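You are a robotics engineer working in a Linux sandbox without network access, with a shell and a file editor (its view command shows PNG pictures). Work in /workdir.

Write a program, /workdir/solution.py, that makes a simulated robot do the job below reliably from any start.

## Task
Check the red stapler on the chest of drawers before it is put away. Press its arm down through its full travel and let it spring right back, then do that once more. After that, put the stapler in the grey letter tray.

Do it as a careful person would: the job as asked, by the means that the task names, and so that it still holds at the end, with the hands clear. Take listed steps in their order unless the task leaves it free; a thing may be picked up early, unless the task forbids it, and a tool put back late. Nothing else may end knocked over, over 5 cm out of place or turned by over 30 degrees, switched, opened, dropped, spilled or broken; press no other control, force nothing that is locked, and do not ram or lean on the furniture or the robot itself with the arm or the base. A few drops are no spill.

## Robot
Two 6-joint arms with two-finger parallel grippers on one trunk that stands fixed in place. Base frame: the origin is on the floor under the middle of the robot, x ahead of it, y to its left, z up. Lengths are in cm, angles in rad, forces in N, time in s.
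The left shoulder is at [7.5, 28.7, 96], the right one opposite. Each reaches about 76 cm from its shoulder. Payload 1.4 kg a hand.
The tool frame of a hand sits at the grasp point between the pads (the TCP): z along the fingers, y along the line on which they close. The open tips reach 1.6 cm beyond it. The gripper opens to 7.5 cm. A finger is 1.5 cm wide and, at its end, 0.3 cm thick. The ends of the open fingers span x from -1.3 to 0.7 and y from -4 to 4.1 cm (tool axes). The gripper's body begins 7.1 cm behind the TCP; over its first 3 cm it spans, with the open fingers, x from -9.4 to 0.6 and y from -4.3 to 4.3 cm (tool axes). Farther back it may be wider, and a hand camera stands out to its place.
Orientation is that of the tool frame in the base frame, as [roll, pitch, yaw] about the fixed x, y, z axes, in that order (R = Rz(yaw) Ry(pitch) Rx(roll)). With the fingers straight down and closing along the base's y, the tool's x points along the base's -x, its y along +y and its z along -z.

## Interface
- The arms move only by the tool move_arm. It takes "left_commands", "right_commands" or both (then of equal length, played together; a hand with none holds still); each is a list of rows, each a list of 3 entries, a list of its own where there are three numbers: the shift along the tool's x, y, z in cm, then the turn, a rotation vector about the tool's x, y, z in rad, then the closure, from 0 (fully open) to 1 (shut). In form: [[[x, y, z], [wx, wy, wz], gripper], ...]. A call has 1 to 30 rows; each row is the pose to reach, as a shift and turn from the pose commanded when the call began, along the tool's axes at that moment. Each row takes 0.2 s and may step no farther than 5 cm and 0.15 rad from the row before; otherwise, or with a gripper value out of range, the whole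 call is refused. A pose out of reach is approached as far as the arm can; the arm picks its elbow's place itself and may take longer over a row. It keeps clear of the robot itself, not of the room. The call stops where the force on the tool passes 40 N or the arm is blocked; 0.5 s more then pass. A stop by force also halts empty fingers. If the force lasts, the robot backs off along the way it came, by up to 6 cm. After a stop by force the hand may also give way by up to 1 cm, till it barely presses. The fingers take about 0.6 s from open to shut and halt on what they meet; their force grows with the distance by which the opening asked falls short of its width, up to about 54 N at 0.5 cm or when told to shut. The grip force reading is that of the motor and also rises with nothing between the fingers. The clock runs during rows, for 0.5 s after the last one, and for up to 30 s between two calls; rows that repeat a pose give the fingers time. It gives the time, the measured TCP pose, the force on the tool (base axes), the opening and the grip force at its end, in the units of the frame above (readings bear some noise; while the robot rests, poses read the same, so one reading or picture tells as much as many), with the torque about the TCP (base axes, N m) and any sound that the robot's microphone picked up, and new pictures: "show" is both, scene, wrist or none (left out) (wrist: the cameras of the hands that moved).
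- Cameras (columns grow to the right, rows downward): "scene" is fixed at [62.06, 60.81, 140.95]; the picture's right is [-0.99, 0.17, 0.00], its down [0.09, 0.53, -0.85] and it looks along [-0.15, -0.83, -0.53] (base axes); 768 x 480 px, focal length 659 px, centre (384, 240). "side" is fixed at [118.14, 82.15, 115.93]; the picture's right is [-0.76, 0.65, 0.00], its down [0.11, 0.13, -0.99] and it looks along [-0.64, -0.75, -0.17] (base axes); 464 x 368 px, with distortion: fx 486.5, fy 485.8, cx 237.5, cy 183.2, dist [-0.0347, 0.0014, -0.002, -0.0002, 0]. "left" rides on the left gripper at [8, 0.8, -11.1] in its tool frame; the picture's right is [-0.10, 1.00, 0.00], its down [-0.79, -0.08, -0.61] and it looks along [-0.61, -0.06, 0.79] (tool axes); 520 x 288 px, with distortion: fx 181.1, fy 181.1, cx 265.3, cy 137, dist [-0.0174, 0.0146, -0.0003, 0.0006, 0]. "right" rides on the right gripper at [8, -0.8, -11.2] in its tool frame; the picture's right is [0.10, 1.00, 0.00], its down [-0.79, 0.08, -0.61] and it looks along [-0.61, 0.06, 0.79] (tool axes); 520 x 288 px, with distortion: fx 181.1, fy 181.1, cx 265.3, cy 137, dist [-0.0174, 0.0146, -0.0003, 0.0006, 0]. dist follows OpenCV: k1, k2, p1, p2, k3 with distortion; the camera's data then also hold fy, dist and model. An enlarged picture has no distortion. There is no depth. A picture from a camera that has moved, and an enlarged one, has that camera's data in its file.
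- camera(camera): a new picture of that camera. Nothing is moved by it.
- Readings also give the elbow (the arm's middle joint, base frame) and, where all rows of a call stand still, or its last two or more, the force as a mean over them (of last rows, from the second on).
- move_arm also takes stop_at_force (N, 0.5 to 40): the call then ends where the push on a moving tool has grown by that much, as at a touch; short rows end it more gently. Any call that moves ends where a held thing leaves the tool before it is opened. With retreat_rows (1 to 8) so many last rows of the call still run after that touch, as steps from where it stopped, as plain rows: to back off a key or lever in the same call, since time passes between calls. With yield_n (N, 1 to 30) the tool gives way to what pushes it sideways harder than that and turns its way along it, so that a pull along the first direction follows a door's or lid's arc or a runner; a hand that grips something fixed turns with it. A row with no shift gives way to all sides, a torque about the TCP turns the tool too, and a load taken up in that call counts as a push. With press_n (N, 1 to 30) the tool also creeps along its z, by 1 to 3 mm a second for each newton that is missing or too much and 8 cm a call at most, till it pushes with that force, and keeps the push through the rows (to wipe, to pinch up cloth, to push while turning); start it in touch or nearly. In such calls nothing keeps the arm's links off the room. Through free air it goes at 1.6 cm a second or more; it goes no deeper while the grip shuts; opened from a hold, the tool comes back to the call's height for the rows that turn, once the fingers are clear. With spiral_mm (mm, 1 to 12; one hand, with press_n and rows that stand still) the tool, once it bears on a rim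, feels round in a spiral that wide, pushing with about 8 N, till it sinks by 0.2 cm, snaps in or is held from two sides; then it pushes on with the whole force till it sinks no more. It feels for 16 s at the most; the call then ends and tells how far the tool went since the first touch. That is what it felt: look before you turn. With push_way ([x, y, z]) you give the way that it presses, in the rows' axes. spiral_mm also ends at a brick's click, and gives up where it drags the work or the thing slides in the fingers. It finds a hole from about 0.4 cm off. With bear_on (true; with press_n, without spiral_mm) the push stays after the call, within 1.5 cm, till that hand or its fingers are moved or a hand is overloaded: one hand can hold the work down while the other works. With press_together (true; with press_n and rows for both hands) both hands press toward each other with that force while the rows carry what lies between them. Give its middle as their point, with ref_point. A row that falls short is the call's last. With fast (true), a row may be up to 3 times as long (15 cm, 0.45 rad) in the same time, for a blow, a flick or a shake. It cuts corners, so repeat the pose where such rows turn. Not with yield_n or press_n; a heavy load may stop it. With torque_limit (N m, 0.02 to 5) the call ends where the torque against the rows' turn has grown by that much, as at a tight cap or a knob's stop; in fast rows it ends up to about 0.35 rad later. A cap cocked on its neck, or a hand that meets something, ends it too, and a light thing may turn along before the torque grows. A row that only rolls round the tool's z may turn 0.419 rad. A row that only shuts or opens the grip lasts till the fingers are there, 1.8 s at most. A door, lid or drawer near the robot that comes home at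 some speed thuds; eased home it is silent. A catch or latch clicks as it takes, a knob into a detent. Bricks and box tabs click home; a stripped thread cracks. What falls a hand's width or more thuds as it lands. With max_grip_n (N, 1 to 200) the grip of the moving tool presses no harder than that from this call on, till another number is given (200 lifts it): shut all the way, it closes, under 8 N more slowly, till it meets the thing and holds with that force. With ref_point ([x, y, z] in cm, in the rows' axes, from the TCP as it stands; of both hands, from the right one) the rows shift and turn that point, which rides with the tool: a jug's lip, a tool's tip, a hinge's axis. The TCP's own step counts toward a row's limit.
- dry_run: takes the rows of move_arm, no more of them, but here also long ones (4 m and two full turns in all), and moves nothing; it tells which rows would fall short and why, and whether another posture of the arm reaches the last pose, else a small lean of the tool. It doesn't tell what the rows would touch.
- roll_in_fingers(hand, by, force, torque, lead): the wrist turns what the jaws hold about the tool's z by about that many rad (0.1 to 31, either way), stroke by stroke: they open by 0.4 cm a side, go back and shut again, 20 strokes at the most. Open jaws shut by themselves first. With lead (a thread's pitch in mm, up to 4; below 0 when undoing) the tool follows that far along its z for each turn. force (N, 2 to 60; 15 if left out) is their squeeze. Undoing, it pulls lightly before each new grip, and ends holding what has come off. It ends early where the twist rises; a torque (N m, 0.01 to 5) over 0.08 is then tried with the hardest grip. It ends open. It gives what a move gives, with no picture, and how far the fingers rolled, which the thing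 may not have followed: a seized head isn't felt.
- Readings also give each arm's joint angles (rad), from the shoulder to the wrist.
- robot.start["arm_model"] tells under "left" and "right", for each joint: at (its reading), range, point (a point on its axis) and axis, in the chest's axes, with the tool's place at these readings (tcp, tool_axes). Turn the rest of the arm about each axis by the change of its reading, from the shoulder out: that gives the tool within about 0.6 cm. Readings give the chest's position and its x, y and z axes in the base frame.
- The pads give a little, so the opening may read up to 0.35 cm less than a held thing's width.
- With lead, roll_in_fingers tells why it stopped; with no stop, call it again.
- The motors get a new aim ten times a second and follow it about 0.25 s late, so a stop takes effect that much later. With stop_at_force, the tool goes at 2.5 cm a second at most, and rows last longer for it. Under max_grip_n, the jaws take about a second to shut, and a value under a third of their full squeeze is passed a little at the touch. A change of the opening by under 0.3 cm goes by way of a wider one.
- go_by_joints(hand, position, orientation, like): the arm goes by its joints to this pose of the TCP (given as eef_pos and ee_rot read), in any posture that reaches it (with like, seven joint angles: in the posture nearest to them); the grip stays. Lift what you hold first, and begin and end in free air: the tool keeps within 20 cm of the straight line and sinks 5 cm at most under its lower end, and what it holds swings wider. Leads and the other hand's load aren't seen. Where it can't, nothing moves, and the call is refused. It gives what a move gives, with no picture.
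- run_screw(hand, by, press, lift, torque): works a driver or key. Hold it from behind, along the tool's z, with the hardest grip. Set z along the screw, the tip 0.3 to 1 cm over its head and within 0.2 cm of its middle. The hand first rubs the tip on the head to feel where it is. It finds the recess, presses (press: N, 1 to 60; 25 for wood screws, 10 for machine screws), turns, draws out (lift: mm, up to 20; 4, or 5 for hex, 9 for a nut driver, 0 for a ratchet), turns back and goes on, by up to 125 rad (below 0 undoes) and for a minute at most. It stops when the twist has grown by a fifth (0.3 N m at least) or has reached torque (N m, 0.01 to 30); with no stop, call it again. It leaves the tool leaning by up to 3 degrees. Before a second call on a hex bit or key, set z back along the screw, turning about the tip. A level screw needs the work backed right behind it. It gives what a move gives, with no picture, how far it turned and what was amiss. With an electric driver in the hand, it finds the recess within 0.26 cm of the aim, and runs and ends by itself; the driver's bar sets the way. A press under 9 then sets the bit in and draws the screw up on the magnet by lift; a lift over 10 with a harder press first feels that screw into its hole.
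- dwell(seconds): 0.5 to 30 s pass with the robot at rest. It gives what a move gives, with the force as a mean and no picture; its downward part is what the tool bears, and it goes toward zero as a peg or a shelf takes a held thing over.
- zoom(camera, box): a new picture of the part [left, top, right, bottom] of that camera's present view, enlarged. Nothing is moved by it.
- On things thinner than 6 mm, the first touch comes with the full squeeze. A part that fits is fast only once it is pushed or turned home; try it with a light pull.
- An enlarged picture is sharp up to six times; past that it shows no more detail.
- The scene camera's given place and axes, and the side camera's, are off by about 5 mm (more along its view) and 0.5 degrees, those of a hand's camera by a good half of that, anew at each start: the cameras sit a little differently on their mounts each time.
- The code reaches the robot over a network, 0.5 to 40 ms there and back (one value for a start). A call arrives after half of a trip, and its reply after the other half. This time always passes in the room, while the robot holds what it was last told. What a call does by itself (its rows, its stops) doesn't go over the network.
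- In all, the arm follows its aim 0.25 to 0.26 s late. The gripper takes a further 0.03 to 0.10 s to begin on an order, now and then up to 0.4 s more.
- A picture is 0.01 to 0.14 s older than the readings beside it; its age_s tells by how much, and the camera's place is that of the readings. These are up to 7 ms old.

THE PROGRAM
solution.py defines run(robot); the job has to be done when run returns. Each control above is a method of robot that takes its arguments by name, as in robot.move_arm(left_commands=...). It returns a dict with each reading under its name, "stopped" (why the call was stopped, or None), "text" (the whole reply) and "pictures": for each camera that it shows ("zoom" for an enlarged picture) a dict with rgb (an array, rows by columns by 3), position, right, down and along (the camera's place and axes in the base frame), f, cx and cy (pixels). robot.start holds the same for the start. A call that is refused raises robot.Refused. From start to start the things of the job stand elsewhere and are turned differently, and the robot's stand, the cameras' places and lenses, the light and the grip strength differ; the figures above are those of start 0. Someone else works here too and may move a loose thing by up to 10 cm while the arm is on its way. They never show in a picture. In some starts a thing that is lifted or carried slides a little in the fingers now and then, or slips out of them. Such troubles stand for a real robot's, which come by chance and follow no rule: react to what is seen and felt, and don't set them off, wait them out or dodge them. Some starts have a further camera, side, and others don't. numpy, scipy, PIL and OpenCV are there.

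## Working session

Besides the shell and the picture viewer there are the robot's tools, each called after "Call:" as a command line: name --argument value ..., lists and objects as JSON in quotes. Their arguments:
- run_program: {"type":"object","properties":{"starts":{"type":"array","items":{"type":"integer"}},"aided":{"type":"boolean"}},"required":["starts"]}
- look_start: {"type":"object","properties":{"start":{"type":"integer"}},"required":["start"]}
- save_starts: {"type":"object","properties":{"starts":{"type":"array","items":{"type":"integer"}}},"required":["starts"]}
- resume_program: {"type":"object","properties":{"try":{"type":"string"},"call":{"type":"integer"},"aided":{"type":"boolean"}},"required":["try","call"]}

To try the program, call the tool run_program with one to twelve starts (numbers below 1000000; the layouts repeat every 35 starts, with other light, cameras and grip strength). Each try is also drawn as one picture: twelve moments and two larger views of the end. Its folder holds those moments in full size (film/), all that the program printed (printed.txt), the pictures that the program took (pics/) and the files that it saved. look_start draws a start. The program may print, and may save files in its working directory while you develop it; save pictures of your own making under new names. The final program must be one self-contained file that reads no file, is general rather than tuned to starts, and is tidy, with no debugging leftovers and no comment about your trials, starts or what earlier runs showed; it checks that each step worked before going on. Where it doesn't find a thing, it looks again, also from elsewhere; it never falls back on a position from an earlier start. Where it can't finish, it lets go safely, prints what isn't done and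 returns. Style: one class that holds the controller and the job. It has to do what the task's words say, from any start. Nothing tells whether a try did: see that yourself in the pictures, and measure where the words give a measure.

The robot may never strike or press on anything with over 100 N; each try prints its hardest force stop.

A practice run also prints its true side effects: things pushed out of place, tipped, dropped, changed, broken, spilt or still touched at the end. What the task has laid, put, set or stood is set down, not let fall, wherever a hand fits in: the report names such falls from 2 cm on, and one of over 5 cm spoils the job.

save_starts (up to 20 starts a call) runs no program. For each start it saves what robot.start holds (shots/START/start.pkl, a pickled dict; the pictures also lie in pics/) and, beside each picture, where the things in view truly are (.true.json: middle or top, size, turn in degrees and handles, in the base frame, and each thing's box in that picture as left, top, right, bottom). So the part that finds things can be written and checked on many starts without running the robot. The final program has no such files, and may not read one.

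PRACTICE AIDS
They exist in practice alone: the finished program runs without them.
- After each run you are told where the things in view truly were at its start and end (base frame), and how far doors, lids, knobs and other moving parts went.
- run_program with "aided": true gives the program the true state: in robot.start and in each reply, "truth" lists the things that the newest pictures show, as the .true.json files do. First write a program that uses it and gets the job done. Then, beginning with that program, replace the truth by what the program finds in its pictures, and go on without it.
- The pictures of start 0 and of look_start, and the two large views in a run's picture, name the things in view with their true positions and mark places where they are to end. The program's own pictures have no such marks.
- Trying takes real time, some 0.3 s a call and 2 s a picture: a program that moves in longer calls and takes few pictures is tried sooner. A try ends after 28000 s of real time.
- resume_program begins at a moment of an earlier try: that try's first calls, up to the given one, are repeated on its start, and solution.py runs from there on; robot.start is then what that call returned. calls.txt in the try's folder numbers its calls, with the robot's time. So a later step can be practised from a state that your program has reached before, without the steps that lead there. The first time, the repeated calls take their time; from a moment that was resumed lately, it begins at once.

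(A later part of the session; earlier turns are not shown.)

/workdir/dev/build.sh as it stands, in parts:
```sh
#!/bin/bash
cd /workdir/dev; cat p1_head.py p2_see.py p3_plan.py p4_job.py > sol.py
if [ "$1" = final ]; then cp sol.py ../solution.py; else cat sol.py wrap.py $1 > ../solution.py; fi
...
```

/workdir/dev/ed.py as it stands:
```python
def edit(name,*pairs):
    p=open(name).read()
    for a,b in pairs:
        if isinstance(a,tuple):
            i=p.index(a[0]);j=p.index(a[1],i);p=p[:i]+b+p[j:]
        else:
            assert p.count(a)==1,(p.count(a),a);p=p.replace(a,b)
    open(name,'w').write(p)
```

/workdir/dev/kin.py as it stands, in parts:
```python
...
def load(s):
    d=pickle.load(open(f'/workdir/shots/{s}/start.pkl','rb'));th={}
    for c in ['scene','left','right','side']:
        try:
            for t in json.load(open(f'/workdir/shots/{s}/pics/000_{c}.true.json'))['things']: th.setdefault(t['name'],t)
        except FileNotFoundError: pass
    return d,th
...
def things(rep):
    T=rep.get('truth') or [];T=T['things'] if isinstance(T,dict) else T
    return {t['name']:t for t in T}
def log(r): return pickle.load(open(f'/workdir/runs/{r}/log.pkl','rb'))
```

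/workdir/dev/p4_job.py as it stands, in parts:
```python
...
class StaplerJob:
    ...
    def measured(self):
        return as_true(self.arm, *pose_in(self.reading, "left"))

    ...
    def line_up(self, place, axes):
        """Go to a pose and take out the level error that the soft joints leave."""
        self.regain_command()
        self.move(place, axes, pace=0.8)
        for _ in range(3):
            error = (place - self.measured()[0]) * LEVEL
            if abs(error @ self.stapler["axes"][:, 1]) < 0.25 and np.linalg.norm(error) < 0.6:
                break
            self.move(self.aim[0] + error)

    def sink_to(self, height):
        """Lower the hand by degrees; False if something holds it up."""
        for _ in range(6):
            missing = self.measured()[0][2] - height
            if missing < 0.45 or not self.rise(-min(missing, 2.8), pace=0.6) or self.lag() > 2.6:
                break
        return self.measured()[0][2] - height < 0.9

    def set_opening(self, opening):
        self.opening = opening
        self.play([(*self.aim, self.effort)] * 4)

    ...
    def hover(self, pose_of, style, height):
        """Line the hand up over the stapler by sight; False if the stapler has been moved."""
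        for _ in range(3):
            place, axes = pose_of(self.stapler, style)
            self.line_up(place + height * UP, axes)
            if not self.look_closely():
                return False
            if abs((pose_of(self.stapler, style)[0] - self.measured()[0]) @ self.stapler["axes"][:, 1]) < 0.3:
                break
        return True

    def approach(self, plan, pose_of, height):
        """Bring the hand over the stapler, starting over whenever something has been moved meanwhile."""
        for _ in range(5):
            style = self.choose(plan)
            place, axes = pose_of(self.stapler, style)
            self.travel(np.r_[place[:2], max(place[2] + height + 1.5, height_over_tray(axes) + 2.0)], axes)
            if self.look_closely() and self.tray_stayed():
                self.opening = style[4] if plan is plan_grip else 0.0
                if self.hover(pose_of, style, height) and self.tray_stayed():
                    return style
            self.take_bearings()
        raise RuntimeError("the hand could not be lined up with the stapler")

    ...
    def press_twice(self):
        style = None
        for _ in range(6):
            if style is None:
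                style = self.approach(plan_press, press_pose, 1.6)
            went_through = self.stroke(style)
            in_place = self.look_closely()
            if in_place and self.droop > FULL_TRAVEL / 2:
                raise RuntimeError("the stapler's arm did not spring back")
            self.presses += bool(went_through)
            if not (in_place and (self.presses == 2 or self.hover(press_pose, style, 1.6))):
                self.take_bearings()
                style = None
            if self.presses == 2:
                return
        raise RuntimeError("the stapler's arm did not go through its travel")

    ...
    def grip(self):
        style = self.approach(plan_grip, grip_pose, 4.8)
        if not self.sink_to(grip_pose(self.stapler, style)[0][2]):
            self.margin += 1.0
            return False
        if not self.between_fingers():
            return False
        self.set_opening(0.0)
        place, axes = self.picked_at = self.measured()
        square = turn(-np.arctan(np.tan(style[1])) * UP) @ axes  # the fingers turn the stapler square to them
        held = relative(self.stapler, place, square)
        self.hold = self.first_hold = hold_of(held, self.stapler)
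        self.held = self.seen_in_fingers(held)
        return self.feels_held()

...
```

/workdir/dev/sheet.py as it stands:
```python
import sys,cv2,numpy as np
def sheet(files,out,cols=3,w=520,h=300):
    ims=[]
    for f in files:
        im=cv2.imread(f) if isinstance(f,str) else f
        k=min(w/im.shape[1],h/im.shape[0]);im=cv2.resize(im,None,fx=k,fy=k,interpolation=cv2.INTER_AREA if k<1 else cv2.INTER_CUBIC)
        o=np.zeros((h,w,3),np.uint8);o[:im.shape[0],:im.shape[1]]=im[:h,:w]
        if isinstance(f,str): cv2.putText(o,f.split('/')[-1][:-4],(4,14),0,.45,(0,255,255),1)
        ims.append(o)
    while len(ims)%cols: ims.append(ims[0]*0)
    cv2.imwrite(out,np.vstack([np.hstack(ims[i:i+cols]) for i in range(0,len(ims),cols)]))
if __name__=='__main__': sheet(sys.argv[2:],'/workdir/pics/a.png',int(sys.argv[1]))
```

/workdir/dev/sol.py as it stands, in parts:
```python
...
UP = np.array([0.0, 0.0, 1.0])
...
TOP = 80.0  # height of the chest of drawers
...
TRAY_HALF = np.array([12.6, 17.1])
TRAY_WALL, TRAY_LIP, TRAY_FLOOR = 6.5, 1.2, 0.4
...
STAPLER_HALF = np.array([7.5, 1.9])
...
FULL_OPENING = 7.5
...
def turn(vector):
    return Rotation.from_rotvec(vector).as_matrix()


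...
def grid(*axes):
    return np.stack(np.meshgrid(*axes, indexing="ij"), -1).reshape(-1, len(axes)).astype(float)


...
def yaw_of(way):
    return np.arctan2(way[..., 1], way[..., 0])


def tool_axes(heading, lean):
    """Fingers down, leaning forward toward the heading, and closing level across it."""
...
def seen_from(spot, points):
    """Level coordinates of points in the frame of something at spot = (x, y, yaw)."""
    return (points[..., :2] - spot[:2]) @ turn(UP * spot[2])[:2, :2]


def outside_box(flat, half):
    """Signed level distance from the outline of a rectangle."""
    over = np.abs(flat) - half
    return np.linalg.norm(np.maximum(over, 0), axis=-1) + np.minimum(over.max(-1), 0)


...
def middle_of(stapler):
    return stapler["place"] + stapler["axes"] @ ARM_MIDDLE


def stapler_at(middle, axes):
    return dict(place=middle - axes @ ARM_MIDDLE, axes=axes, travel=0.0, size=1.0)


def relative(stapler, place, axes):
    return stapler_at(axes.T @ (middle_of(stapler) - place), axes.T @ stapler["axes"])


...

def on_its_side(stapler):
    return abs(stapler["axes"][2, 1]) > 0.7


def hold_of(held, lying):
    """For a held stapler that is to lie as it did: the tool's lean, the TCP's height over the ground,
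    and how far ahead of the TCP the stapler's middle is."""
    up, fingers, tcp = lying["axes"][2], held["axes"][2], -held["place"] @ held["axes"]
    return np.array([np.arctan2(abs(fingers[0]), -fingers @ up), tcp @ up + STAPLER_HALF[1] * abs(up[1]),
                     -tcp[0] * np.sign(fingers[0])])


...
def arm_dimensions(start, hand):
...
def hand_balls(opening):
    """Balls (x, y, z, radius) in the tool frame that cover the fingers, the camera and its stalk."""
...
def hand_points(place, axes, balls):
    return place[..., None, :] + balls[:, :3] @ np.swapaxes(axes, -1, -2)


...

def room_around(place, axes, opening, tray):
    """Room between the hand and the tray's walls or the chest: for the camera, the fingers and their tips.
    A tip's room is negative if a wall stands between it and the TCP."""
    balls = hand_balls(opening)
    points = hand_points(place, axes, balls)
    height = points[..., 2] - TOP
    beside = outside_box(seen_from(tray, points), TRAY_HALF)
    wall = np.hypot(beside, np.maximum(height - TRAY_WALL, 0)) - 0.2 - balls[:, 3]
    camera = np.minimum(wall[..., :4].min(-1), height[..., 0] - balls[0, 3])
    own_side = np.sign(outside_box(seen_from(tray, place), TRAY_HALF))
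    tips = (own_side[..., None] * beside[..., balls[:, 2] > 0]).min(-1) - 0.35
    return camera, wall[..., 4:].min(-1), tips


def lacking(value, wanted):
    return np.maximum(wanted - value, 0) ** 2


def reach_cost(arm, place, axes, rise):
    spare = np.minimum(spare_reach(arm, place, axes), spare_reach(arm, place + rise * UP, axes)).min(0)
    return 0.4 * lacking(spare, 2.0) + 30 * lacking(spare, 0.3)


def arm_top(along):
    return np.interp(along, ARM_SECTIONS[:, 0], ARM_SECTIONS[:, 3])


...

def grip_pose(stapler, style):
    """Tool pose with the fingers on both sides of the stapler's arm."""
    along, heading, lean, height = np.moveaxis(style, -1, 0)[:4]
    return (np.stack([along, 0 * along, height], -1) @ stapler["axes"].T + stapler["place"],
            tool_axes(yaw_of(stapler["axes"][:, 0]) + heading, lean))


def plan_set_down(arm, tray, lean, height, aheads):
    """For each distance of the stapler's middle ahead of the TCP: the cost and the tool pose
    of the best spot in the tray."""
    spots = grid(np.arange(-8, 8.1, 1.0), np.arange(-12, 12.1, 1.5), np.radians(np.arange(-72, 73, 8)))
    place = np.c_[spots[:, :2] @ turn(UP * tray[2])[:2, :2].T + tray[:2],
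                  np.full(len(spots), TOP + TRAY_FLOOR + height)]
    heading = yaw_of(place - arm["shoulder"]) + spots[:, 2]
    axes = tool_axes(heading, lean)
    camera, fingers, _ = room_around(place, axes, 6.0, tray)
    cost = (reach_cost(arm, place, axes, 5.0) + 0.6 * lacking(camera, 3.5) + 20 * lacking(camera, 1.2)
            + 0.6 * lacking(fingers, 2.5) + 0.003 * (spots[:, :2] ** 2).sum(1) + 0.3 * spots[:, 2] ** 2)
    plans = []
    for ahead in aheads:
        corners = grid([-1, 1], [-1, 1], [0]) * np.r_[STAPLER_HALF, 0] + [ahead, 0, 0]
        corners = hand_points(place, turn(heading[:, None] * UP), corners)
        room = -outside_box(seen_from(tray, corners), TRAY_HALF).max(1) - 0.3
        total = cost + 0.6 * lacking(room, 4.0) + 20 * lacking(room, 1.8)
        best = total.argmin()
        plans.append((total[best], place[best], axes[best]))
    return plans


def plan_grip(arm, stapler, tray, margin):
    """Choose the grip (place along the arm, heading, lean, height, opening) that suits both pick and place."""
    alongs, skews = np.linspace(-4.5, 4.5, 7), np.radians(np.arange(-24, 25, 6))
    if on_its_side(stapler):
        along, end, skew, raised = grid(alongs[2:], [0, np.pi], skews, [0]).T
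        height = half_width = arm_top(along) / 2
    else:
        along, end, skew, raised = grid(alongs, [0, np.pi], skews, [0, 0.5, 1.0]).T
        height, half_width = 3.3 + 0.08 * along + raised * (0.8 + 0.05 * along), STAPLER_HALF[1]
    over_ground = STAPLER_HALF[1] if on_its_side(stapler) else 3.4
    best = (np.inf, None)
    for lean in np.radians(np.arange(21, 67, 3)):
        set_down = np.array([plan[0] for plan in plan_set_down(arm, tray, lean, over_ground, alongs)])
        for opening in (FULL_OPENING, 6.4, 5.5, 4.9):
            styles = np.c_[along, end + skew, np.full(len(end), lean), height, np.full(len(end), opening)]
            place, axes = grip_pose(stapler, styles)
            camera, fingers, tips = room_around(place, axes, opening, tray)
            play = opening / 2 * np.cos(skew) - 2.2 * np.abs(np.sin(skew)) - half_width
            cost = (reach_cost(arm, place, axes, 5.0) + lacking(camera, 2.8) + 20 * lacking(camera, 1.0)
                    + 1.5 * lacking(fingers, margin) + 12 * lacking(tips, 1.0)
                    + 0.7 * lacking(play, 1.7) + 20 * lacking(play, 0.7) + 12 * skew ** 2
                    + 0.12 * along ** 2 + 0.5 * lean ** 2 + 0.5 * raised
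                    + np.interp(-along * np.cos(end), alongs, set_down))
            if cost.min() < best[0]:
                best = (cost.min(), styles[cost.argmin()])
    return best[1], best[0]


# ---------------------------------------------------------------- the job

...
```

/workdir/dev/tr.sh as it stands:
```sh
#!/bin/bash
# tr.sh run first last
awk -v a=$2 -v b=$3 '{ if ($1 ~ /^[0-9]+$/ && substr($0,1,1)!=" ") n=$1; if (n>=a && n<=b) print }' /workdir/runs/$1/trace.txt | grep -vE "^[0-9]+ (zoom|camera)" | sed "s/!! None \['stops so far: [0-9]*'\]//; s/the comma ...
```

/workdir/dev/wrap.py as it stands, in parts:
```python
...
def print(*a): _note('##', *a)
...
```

Call:
run_program --starts '[35,36,40,59]' --aided true

```text
start 35: the program ran to its end; ended at 196 s after 194 calls; force stops 0; side effects: none; picture: runs/026_start35/film.png
truly, at the start (base frame, cm): stapler arm middle [65.8, 1.5, 84.1], turned to -0.0 degrees (shut 0.0, open 9.0); stapler middle [65.9, 1.4, 81.6], turned 150.0 degrees; tray top [45.5, -8.5, 80.4], turned -132.0 degrees; letter tray middle [45.5, -8.5, 83.2], turned -132.0 degrees; cream paper creaser middle [65.5, 11.3, 80.3], turned 138.0 degrees
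truly, at the end (base frame, cm): stapler arm middle [44.9, -8.8, 82.2], turned to -0.0 degrees (shut 0.0, open 9.0); stapler middle [46.7, -7.0, 82.3], turned 139.0 degrees; tray top [44.9, -9.3, 80.4], turned -133.0 degrees; letter tray middle [44.9, -9.3, 83.2], turned -133.0 degrees; cream paper creaser middle [65.5, 11.3, 80.3], turned 138.0 degrees
truly, parts that move: stapler arm turns from 0 (shut) to 9 (open) degrees: -0 at the start, -0 to 9 on the way, -0 at the end; top chest drawer slides from 0 (shut) to 343 (open) mm: 0 at the start, 0 to 0 on the way, 0 at the end; dial turns from 0 (shut) to 355 (open) degrees: 0 at the start, 0 to 0 on the way, 0 at the end; second chest drawer slides from 0 (shut) to 343 (open) mm: 0 at the start, 0 to 0 on the way, 0 at the end
## Done r0.94 TIP[-18.   7.]t91z81.9 r0.50 grip@98 r0.59 h2.0/43 h3.4/41 h2.9/33 h3.5/34

start 36: the program ran to its end; ended at 123 s after 119 calls; force stops 0; side effects: none; picture: runs/026_start36/film.png
truly, at the start (base frame, cm): stapler arm middle [63.0, 10.5, 84.1], turned to -0.0 degrees (shut 0.0, open 9.0); stapler middle [62.9, 10.6, 81.6], turned -47.0 degrees; tray top [46.4, -4.1, 80.4], turned 69.0 degrees; letter tray middle [46.4, -4.1, 83.2], turned 69.0 degrees; cream paper creaser middle [68.5, 17.1, 80.3], turned 138.0 degrees
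truly, at the end (base frame, cm): stapler arm middle [49.2, -6.9, 84.5], turned to -0.0 degrees (shut 0.0, open 9.0); stapler middle [49.1, -6.8, 82.0], turned -41.0 degrees; tray top [46.6, -4.2, 80.4], turned 69.0 degrees; letter tray middle [46.6, -4.2, 83.2], turned 69.0 degrees; cream paper creaser middle [68.5, 17.1, 80.3], turned 138.0 degrees
truly, parts that move: stapler arm turns from 0 (shut) to 9 (open) degrees: -0 at the start, -0 to 0.2 on the way, -0 at the end; dial turns from 0 (shut) to 355 (open) degrees: 0 at the start, 0 to 0 on the way, 0 at the end; top chest drawer slides from 0 (shut) to 343 (open) mm: 0 at the start, 0 to 0 on the way, 0 at the end; second chest drawer slides from 0 (shut) to 343 (open) mm: 0 at the start, 0 to 0 on the way, 0 at the end
## Done r0.90 TIP[-17.  -1.]t0z81.6 r0.80 h3.5/42

start 40: the program ran to its end; ended at 136 s after 120 calls; force stops 0; side effects: none; picture: runs/026_start40/film.png
truly, at the start (base frame, cm): stapler arm middle [62.7, 5.2, 84.1], turned to -0.0 degrees (shut 0.0, open 9.0); stapler middle [62.8, 5.1, 81.6], turned 140.0 degrees; tray top [51.7, -12.1, 80.4], turned -130.0 degrees; letter tray middle [51.7, -12.1, 83.2], turned -130.0 degrees
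truly, at the end (base frame, cm): stapler arm middle [51.2, -15.0, 84.5], turned to -0.0 degrees (shut 0.0, open 9.0); stapler middle [51.2, -15.1, 82.0], turned 119.0 degrees; tray top [51.7, -12.1, 80.4], turned -129.0 degrees; letter tray middle [51.7, -12.1, 83.2], turned -129.0 degrees
truly, parts that move: stapler arm turns from 0 (shut) to 9 (open) degrees: -0 at the start, -0 to 1.2 on the way, -0 at the end; top chest drawer slides from 0 (shut) to 343 (open) mm: 0 at the start, 0 to 0 on the way, 0 at the end; dial turns from 0 (shut) to 355 (open) degrees: 0 at the start, 0 to 0 on the way, 0 at the end; second chest drawer slides from 0 (shut) to 343 (open) mm: 0 at the start, 0 to 0 on the way, 0 at the end
## Done r0.90 TIP[-21.  -4.]t0z81.6 r0.91 h3.5/49 STOP@42

start 59: the program ran to its end; ended at 282 s after 237 calls; force stops 0; side effects: none; picture: runs/026_start59/film.png
truly, at the start (base frame, cm): stapler arm middle [65.0, 7.2, 84.1], turned to -0.0 degrees (shut 0.0, open 9.0); stapler middle [65.1, 7.1, 81.6], turned 142.0 degrees; tray top [55.6, -14.8, 80.4], turned -126.0 degrees; letter tray middle [55.6, -14.8, 83.2], turned -126.0 degrees
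truly, at the end (base frame, cm): stapler arm middle [62.9, -0.5, 84.1], turned to -0.0 degrees (shut 0.0, open 9.0); stapler middle [63.1, -0.6, 81.6], turned 147.0 degrees; tray top [55.1, -15.4, 80.4], turned -126.0 degrees; letter tray middle [55.1, -15.4, 83.2], turned -126.0 degrees
truly, parts that move: stapler arm turns from 0 (shut) to 9 (open) degrees: -0 at the start, -0 to -0 on the way, -0 at the end; top chest drawer slides from 0 (shut) to 343 (open) mm: 0 at the start, 0 to 0 on the way, 0 at the end; dial turns from 0 (shut) to 355 (open) degrees: 0 at the start, 0 to 0 on the way, 0 at the end; second chest drawer slides from 0 (shut) to 343 (open) mm: 0 at the start, 0 to 0 on the way, 0 at the end
## Stopped, because the stapler could not be carried into the tray. Not done: 2 of the two presses, and setting the stapler down in the letter tray. r0.02 grip@34 sink_to@67 grip@67 r0.93 TIP[-16.  -2.]t0z81.6 sink_to@147 grip@147 sink_to@182 grip@182 sink_to@218 grip@218
```

```bash
cd /workdir/dev && ./tr.sh 026_start59 36 220 150 | grep -E "sink_to<|choose|tray |_tip" ; python3 - <<'E'
from kin import *
from sol import *
from sheet import sheet
np.set_printoptions(precision=2,suppress=True,linewidth=200)
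L=log('026_start59')
for n in (62,142,177,213):
    k=L[n][1];T={}
    for l in L[:n+1]:T.update(things(l[2]))
    t=T['letter tray'];tt=np.r_[t['centre'][:2],np.radians(t['yaw'])]
    print(n,'seen',seen_from(k['tray'],k['stapler']['place']),np.degrees(yaw_of(k['stapler']['axes'][:,0])-k['tray'][2])%180,'true',seen_from(tt,np.array(T['stapler']['centre'])),(T['stapler']['yaw']-t['yaw'])%180)
def im(n,c):
    while c not in L[n][2].get('pictures',{}): n-=1
    return L[n][2]['pictures'][c]['rgb'][...,::-1].copy()
sheet([im(62,'left'),im(142,'left'),im(213,'left'),im(62,'scene'),im(142,'scene'),im(213,'scene')],'/workdir/pics/a.png',3,520,300)
E
```

```text
   > choose [-3.   -0.1   0.84  3.06  6.4 ] 
65 70.6 sink_to<grip [64.07  0.23 86.37] e [ 0.07 -0.18  1.21] E0.0 Fz 2.0 w 6.4 T[67.4, -0.9, 81.6] y152.0 t0 z80.0 a-0.0
66 72.5 sink_to<grip [64.59  0.2  84.67] e [ 0.61 -0.22  2.31] E0.0 Fz 4.1 w 6.4 T[67.4, -0.9, 81.6] y152.0 t0 z80.0 a-0.0
67 74.0 sink_to<grip [65.12  0.19 84.  ] e [ 1.16 -0.23  3.25] E0.0 Fz 3.6 w 6.4 T[67.4, -0.9, 81.6] y152.0 t0 z80.0 a-0.0
   > choose [-3.   -0.1   0.84  3.06  6.4 ] 
98 112.5 sink_to<grip [63.99  0.33 86.11] e [ 0.02 -0.1   0.91] E0.0 Fz 2.2 w 6.4 T[67.4, -0.9, 81.6] y152.0 t0 z80.0 a-0.0
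99 114.5 sink_to<grip [64.53  0.21 84.47] e [ 0.58 -0.23  2.07] E0.0 Fz 3.3 w 6.4 T[67.4, -0.9, 81.6] y152.0 t0 z80.0 a-0.0
100 116.0 sink_to<grip [64.97  0.17 83.89] e [ 1.03 -0.27  2.89] E0.0 Fz 3.7 w 6.4 T[67.4, -0.9, 81.6] y152.0 t0 z80.0 a-0.0
110 124.2 _tip [62.94  1.04 87.04] e [-0.9   0.54 -2.95] E0.0 Fz -4.7 w 3.56 T[65.3, 0.1, 84.9] y150.0 t7 z82.4 a-0.0
111 129.2 _tip [62.45  4.51 89.  ] e [-0.17  0.02 -1.01] E0.0 Fz 0.8 w 3.56 T[64.2, 1.2, 88.4] y150.0 t69 z86.0 a-0.0
112 130.9 _tip [62.22  4.55 84.29] e [-0.38  0.03 -1.3 ] E0.0 Fz -0.2 w 3.56 T[64.0, 1.2, 83.5] y150.0 t69 z80.9 a-0.0
113 132.4 set_opening<_tip [62.32  4.49 84.84] e [-0.25 -0.04 -0.76] E0.0 Fz -0.1 w 7.49 T[64.3, 1.4, 82.3] y147.0 t70 z79.9 a-0.0
114 134.3 _tip [62.44  4.47 89.21] e [-0.13 -0.06 -1.39] E0.0 Fz -2.1 w 7.49 T[63.1, -0.6, 81.6] y147.0 t0 z80.0 a-0.0
   > choose [1.5  0.   0.94 3.42 4.9 ] 
146 171.7 sink_to<grip [63.55 -1.48 86.54] e [ 0.07 -0.18  1.13] E0.0 Fz 2.3 w 4.89 T[63.1, -0.6, 81.6] y147.0 t0 z80.0 a-0.0
147 173.6 sink_to<grip [64.34 -1.68 85.47] e [ 0.89 -0.39  2.86] E0.0 Fz 3.1 w 4.89 T[63.1, -0.6, 81.6] y147.0 t0 z80.0 a-0.0
   > choose [1.5  0.   0.94 3.42 4.9 ] 
181 211.6 sink_to<grip [63.49 -1.44 86.61] e [ 0.01 -0.13  1.13] E0.0 Fz 1.2 w 4.89 T[63.1, -0.6, 81.6] y147.0 t0 z80.0 a-0.0
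182 213.5 sink_to<grip [64.29 -1.65 85.31] e [ 0.84 -0.35  2.62] E0.0 Fz 4.8 w 4.89 T[63.1, -0.6, 81.6] y147.0 t0 z80.0 a-0.0
   > choose [1.5  0.   0.94 3.42 4.9 ] 
216 251.7 sink_to<grip [63.54 -1.45 86.6 ] e [ 0.09 -0.18  1.1 ] E0.0 Fz 1.8 w 4.89 T[63.1, -0.6, 81.6] y147.0 t0 z80.0 a-0.0
217 253.6 sink_to<grip [64.16 -1.52 85.14] e [ 0.74 -0.27  2.44] E0.0 Fz 3.8 w 4.89 T[63.1, -0.6, 81.6] y147.0 t0 z80.0 a-0.0
218 255.1 sink_to<grip [64.69 -1.59 84.58] e [ 1.3  -0.35  3.61] E0.0 Fz 4.9 w 4.89 T[63.1, -0.6, 81.6] y147.0 t0 z80.0 a-0.0
62 seen [-17.93   0.87] 98.80711817405506 true [-18.18   1.38] 98.0
142 seen [-15.66  -2.78] 94.31788899520524 true [-16.18  -2.23] 93.0
177 seen [-15.65  -2.79] 94.26316348799867 true [-16.32  -2.21] 93.0
213 seen [-15.64  -2.78] 94.40858402791008 true [-16.46  -2.19] 93.0
```

View /workdir/pics/a.png

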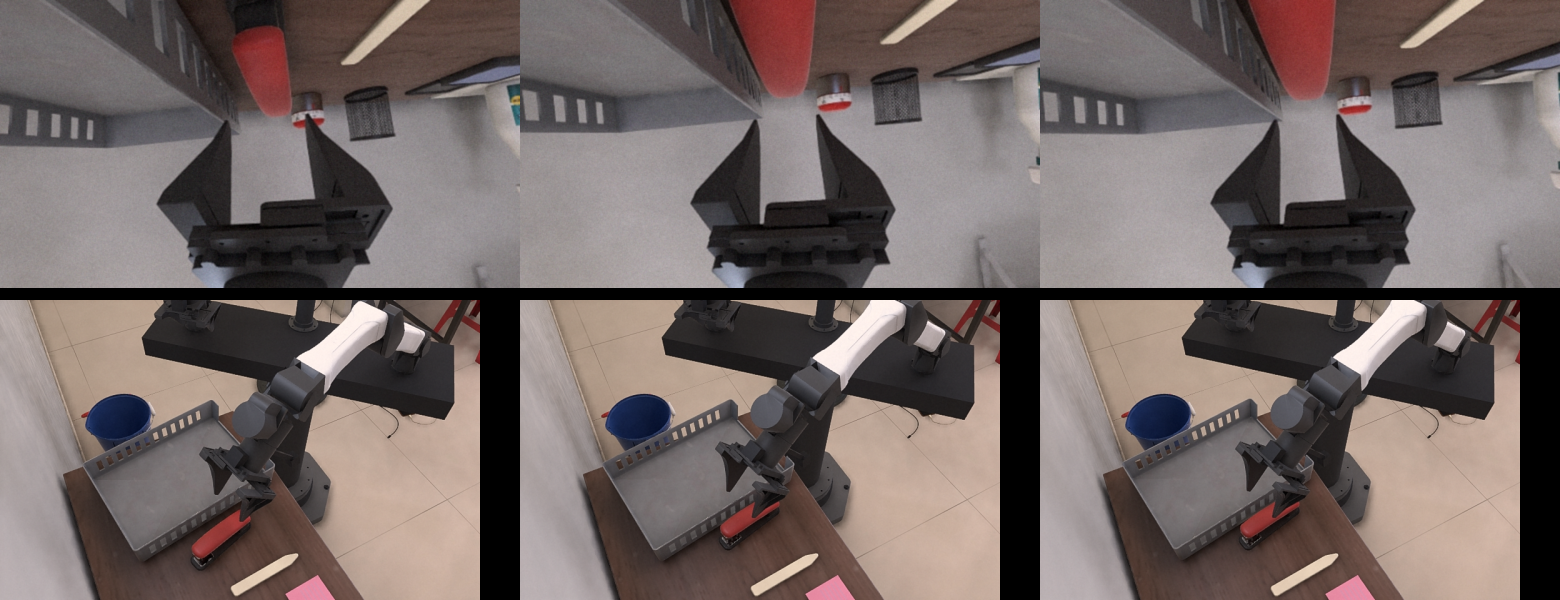

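```bash
cd /workdir/dev && python3 - <<'E'
from ed import edit
edit('p2_see.py',
 ("def on_its_side(stapler):",'''def across(stapler):
    return np.cross(UP, stapler["axes"][:, 0])


def on_its_side(stapler):'''))
edit('p3_plan.py',
 (("def room_around(","def lacking"),'''def room_around(place, axes, opening, tray):
    """Room between the hand and the tray's walls or the chest: for the camera, the fingers and their tips.
    Only the camera may reach down beyond a wall."""
    balls = hand_balls(opening)
    points = hand_points(place, axes, balls)
    over = points[..., 2] - TOP - TRAY_WALL
    own_side = np.sign(outside_box(seen_from(tray, place), TRAY_HALF))
    beside = own_side[..., None] * outside_box(seen_from(tray, points), TRAY_HALF)
    wall = np.hypot(beside, np.maximum(over, 0))
    sizes = balls[:, 3] + 0.3
    camera = np.minimum((wall - sizes)[..., :4].min(-1), points[..., 0, 2] - TOP - balls[0, 3])
    fingers = (np.where(beside > 0, wall, np.maximum(beside, over)) - sizes)[..., 4:].min(-1)
    return camera, fingers, (beside - sizes)[..., balls[:, 2] > 0].min(-1)


'''),
 (("def grip_pose(","def plan_set_down"),'''def grip_pose(stapler, style):
    """Tool pose with the fingers on both sides of the stapler."""
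    along, heading, lean, height, aside, tilt = np.moveaxis(style, -1, 0)
    nose = stapler["axes"][:, 0]
    place = np.stack([along, 0 * along, height], -1) @ stapler["axes"].T + stapler["place"]
    return (place + aside[..., None] * across(stapler),
            turn(-tilt[..., None] * nose) @ tool_axes(yaw_of(nose) + heading, lean))


'''))
p=open('p3_plan.py').read()
p=p[:p.index("def plan_grip(")]+'''def plan_grip(arm, stapler, tray, margin):
    """Choose the grip that suits both pick and place: its place along the arm, heading, lean and height,
    and how far it keeps aside and tilts away from the tray's wall."""
    flanks = middle_of(stapler) + np.outer([-1, 1], across(stapler))
    away = 2 * np.abs(outside_box(seen_from(tray, flanks), TRAY_HALF)).argmax() - 1
    alongs = np.linspace(-4.5, 4.5, 7)
    along, end, skew, raised, aside, tilt = grid(
        alongs, [0, np.pi], np.radians(np.arange(-24, 25, 6)), [0, 0.5, 1.0],
        away * np.array([0, 0.4, 0.8, 1.2]), away * np.radians([0, 10, 20])).T
    if on_its_side(stapler):
        height, half_width, over_ground = arm_top(along) / 2, arm_top(along) / 2, STAPLER_HALF[1]
    else:
        height, half_width, over_ground = 3.3 + 0.08 * along + raised * (0.8 + 0.05 * along), STAPLER_HALF[1], 3.4
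    play = (FULL_OPENING / 2 * np.cos(skew) * np.cos(tilt) - half_width
            - 2.2 * np.abs(skew) - 1.2 * np.abs(tilt) - np.abs(aside))
    awkward = (0.7 * lacking(play, 1.7) + 20 * lacking(play, 0.6)
               + 12 * skew ** 2 + 10 * tilt ** 2 + 0.12 * along ** 2 + 0.5 * raised)
    plans = []
    for lean in np.radians(np.arange(21, 67, 3)):
        set_down = [plan[0] for plan in plan_set_down(arm, tray, lean, over_ground, alongs)]
        styles = np.c_[along, end + skew, np.full(len(end), lean), height, aside, tilt]
        place, axes = grip_pose(stapler, styles)
        camera, fingers, tips = room_around(place, axes, FULL_OPENING, tray)
        cost = (reach_cost(arm, place, axes, 5.0) + lacking(camera, 2.8) + 20 * lacking(camera, 1.0)
                + 1.5 * lacking(fingers, margin) + 15 * lacking(fingers, margin / 2) + 12 * lacking(tips, 0.9)
                + awkward + 0.5 * lean ** 2 + np.interp(-along * np.cos(end), alongs, set_down))
        plans.append((styles[cost.argmin()], cost.min()))
    return min(plans, key=lambda plan: plan[1])
'''
open('p3_plan.py','w').write(p)
edit('p4_job.py',
 ("""abs(error @ self.stapler["axes"][:, 1]) < 0.25""","""abs(error @ across(self.stapler)) < 0.25"""),
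 ("""self.measured()[0]) @ self.stapler["axes"][:, 1]) < 0.3""","""self.measured()[0]) @ across(self.stapler)) < 0.3"""),
 ("def approach(self, plan, pose_of, height):","def approach(self, plan, pose_of, height, opening):"),
 ("self.opening = style[4] if plan is plan_grip else 0.0","self.opening = opening"),
 ("self.approach(plan_press, press_pose, 1.6)","self.approach(plan_press, press_pose, 1.6, opening=0.0)"),
 ("self.approach(plan_grip, grip_pose, 4.8)","self.approach(plan_grip, grip_pose, 4.8, opening=FULL_OPENING)"),
 (("        square = turn(-np.arctan","        self.hold = self.first_hold = hold_of(held"),'''        side = across(self.stapler)
        square = turn(np.cross(axes[:, 1], side) * np.sign(axes[:, 1] @ side)) @ axes
        held = relative(self.stapler, place - style[4] * side, square)  # the fingers centre it and turn it square
'''),
 ("""        for _ in range(6):
            set_down""","""        for _ in range(8):
            set_down"""))
E
./build.sh; cat > tgap.py <<'E'
from kin import *
from sol import *
import time
np.set_printoptions(precision=2,suppress=True,linewidth=200)
def show(arm,st,tray,m=1.8):
    t=time.process_time();s,c=plan_grip(arm,st,tray,m);r=room_around(*grip_pose(st,s),7.5,tray)
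    return f"c{c:.0f}(a{s[0]:.1f} k{np.degrees(np.arctan(np.tan(s[1]))):.0f} l{np.degrees(s[2]):.0f} h{s[3]:.1f} s{s[4]:.1f} t{np.degrees(s[5]):.0f} r{r[1]:.1f},{r[2]:.1f})"
for s in (24,0,10,28):
    d,th=load(s);arm=arm_dimensions(d,'left');t=th['letter tray'];tray=np.r_[t['centre'][:2],np.radians(t['yaw'])]
    c=seen_from(tray,np.array(th['stapler']['centre']));k=int(abs(c[1])-17.1>abs(c[0])-12.6);out=[]
    for gap in (0.5,1.5,2.5,3.7):
        c[k]=np.sign(c[k])*(TRAY_HALF[k]+1.9+gap)
        st=stapler_at(np.r_[tray[:2]+turn(UP*tray[2])[:2,:2]@c,84.2],turn(UP*(tray[2]+(1-k)*np.pi/2)))
        out.append(f"{gap}:"+show(arm,st,tray))
    print(s,*out)
out=[];t0=time.process_time()
for s in range(35):
    d,th=load(s);arm=arm_dimensions(d,'left');t=th['letter tray'];tray=np.r_[t['centre'][:2],np.radians(t['yaw'])]
    o=show(arm,stapler_at(np.r_[th['stapler']['centre'][:2],84.2],turn(UP*np.radians(th['stapler']['yaw']))),tray)
    if int(o[1:o.index('(')])>2: print(s,o)
print((time.process_time()-t0)/35)
E
python3 tgap.py
```

```text
1104 sol.py
24 0.5:c113(a4.5 k0 l54 h4.7 s1.2 t10 r-1.0,-0.9) 1.5:c35(a-1.5 k-6 l39 h3.9 s1.2 t10 r0.0,0.0) 2.5:c8(a-3.0 k0 l39 h3.4 s1.2 t10 r0.6,1.0) 3.7:c3(a-3.0 k0 l39 h3.1 s0.8 t10 r1.2,1.8)
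0 0.5:c116(a-1.5 k-6 l48 h3.9 s1.2 t10 r-1.0,-1.0) 1.5:c38(a-3.0 k-6 l45 h3.4 s1.2 t10 r-0.1,0.0) 2.5:c9(a-1.5 k0 l48 h3.9 s1.2 t10 r0.5,1.0) 3.7:c3(a-1.5 k0 l51 h3.9 s0.8 t10 r1.1,1.8)
10 0.5:c110(a4.5 k-0 l51 h4.7 s-1.2 t-10 r-1.0,-1.0) 1.5:c36(a4.5 k-0 l48 h4.7 s-1.2 t-10 r-0.1,0.0) 2.5:c9(a4.5 k-0 l48 h4.7 s-1.2 t-10 r0.7,1.0) 3.7:c5(a3.0 k-0 l51 h4.5 s-1.2 t-0 r0.9,2.5)
28 0.5:c20(a1.5 k0 l48 h4.3 s0.4 t20 r0.6,3.4) 1.5:c19(a1.5 k6 l48 h4.3 s0.4 t20 r1.0,3.8) 2.5:c8(a-1.5 k0 l45 h3.9 s0.8 t20 r0.8,0.8) 3.7:c4(a-3.0 k-6 l45 h3.1 s0.8 t10 r1.5,1.8)
2 c3(a1.5 k0 l36 h3.4 s0.8 t10 r1.0,1.6)
4 c4(a1.5 k-0 l51 h4.3 s-0.8 t-10 r1.1,1.9)
6 c4(a1.5 k0 l51 h4.3 s0.8 t10 r1.5,3.9)
8 c4(a-3.0 k12 l48 h3.1 s0.0 t0 r6.0,6.6)
11 c5(a0.0 k-18 l51 h4.1 s-0.0 t-10 r1.4,4.2)
14 c4(a3.0 k-0 l36 h4.0 s-1.2 t-0 r1.0,1.3)
15 c3(a1.5 k0 l51 h4.3 s0.4 t10 r1.4,4.2)
16 c4(a3.0 k-0 l42 h4.0 s-1.2 t-0 r1.1,1.3)
22 c5(a3.0 k-0 l51 h4.0 s-0.4 t-20 r1.4,2.8)
30 c3(a-3.0 k0 l51 h3.4 s0.0 t0 r2.2,2.2)
1.2155163718285715
```

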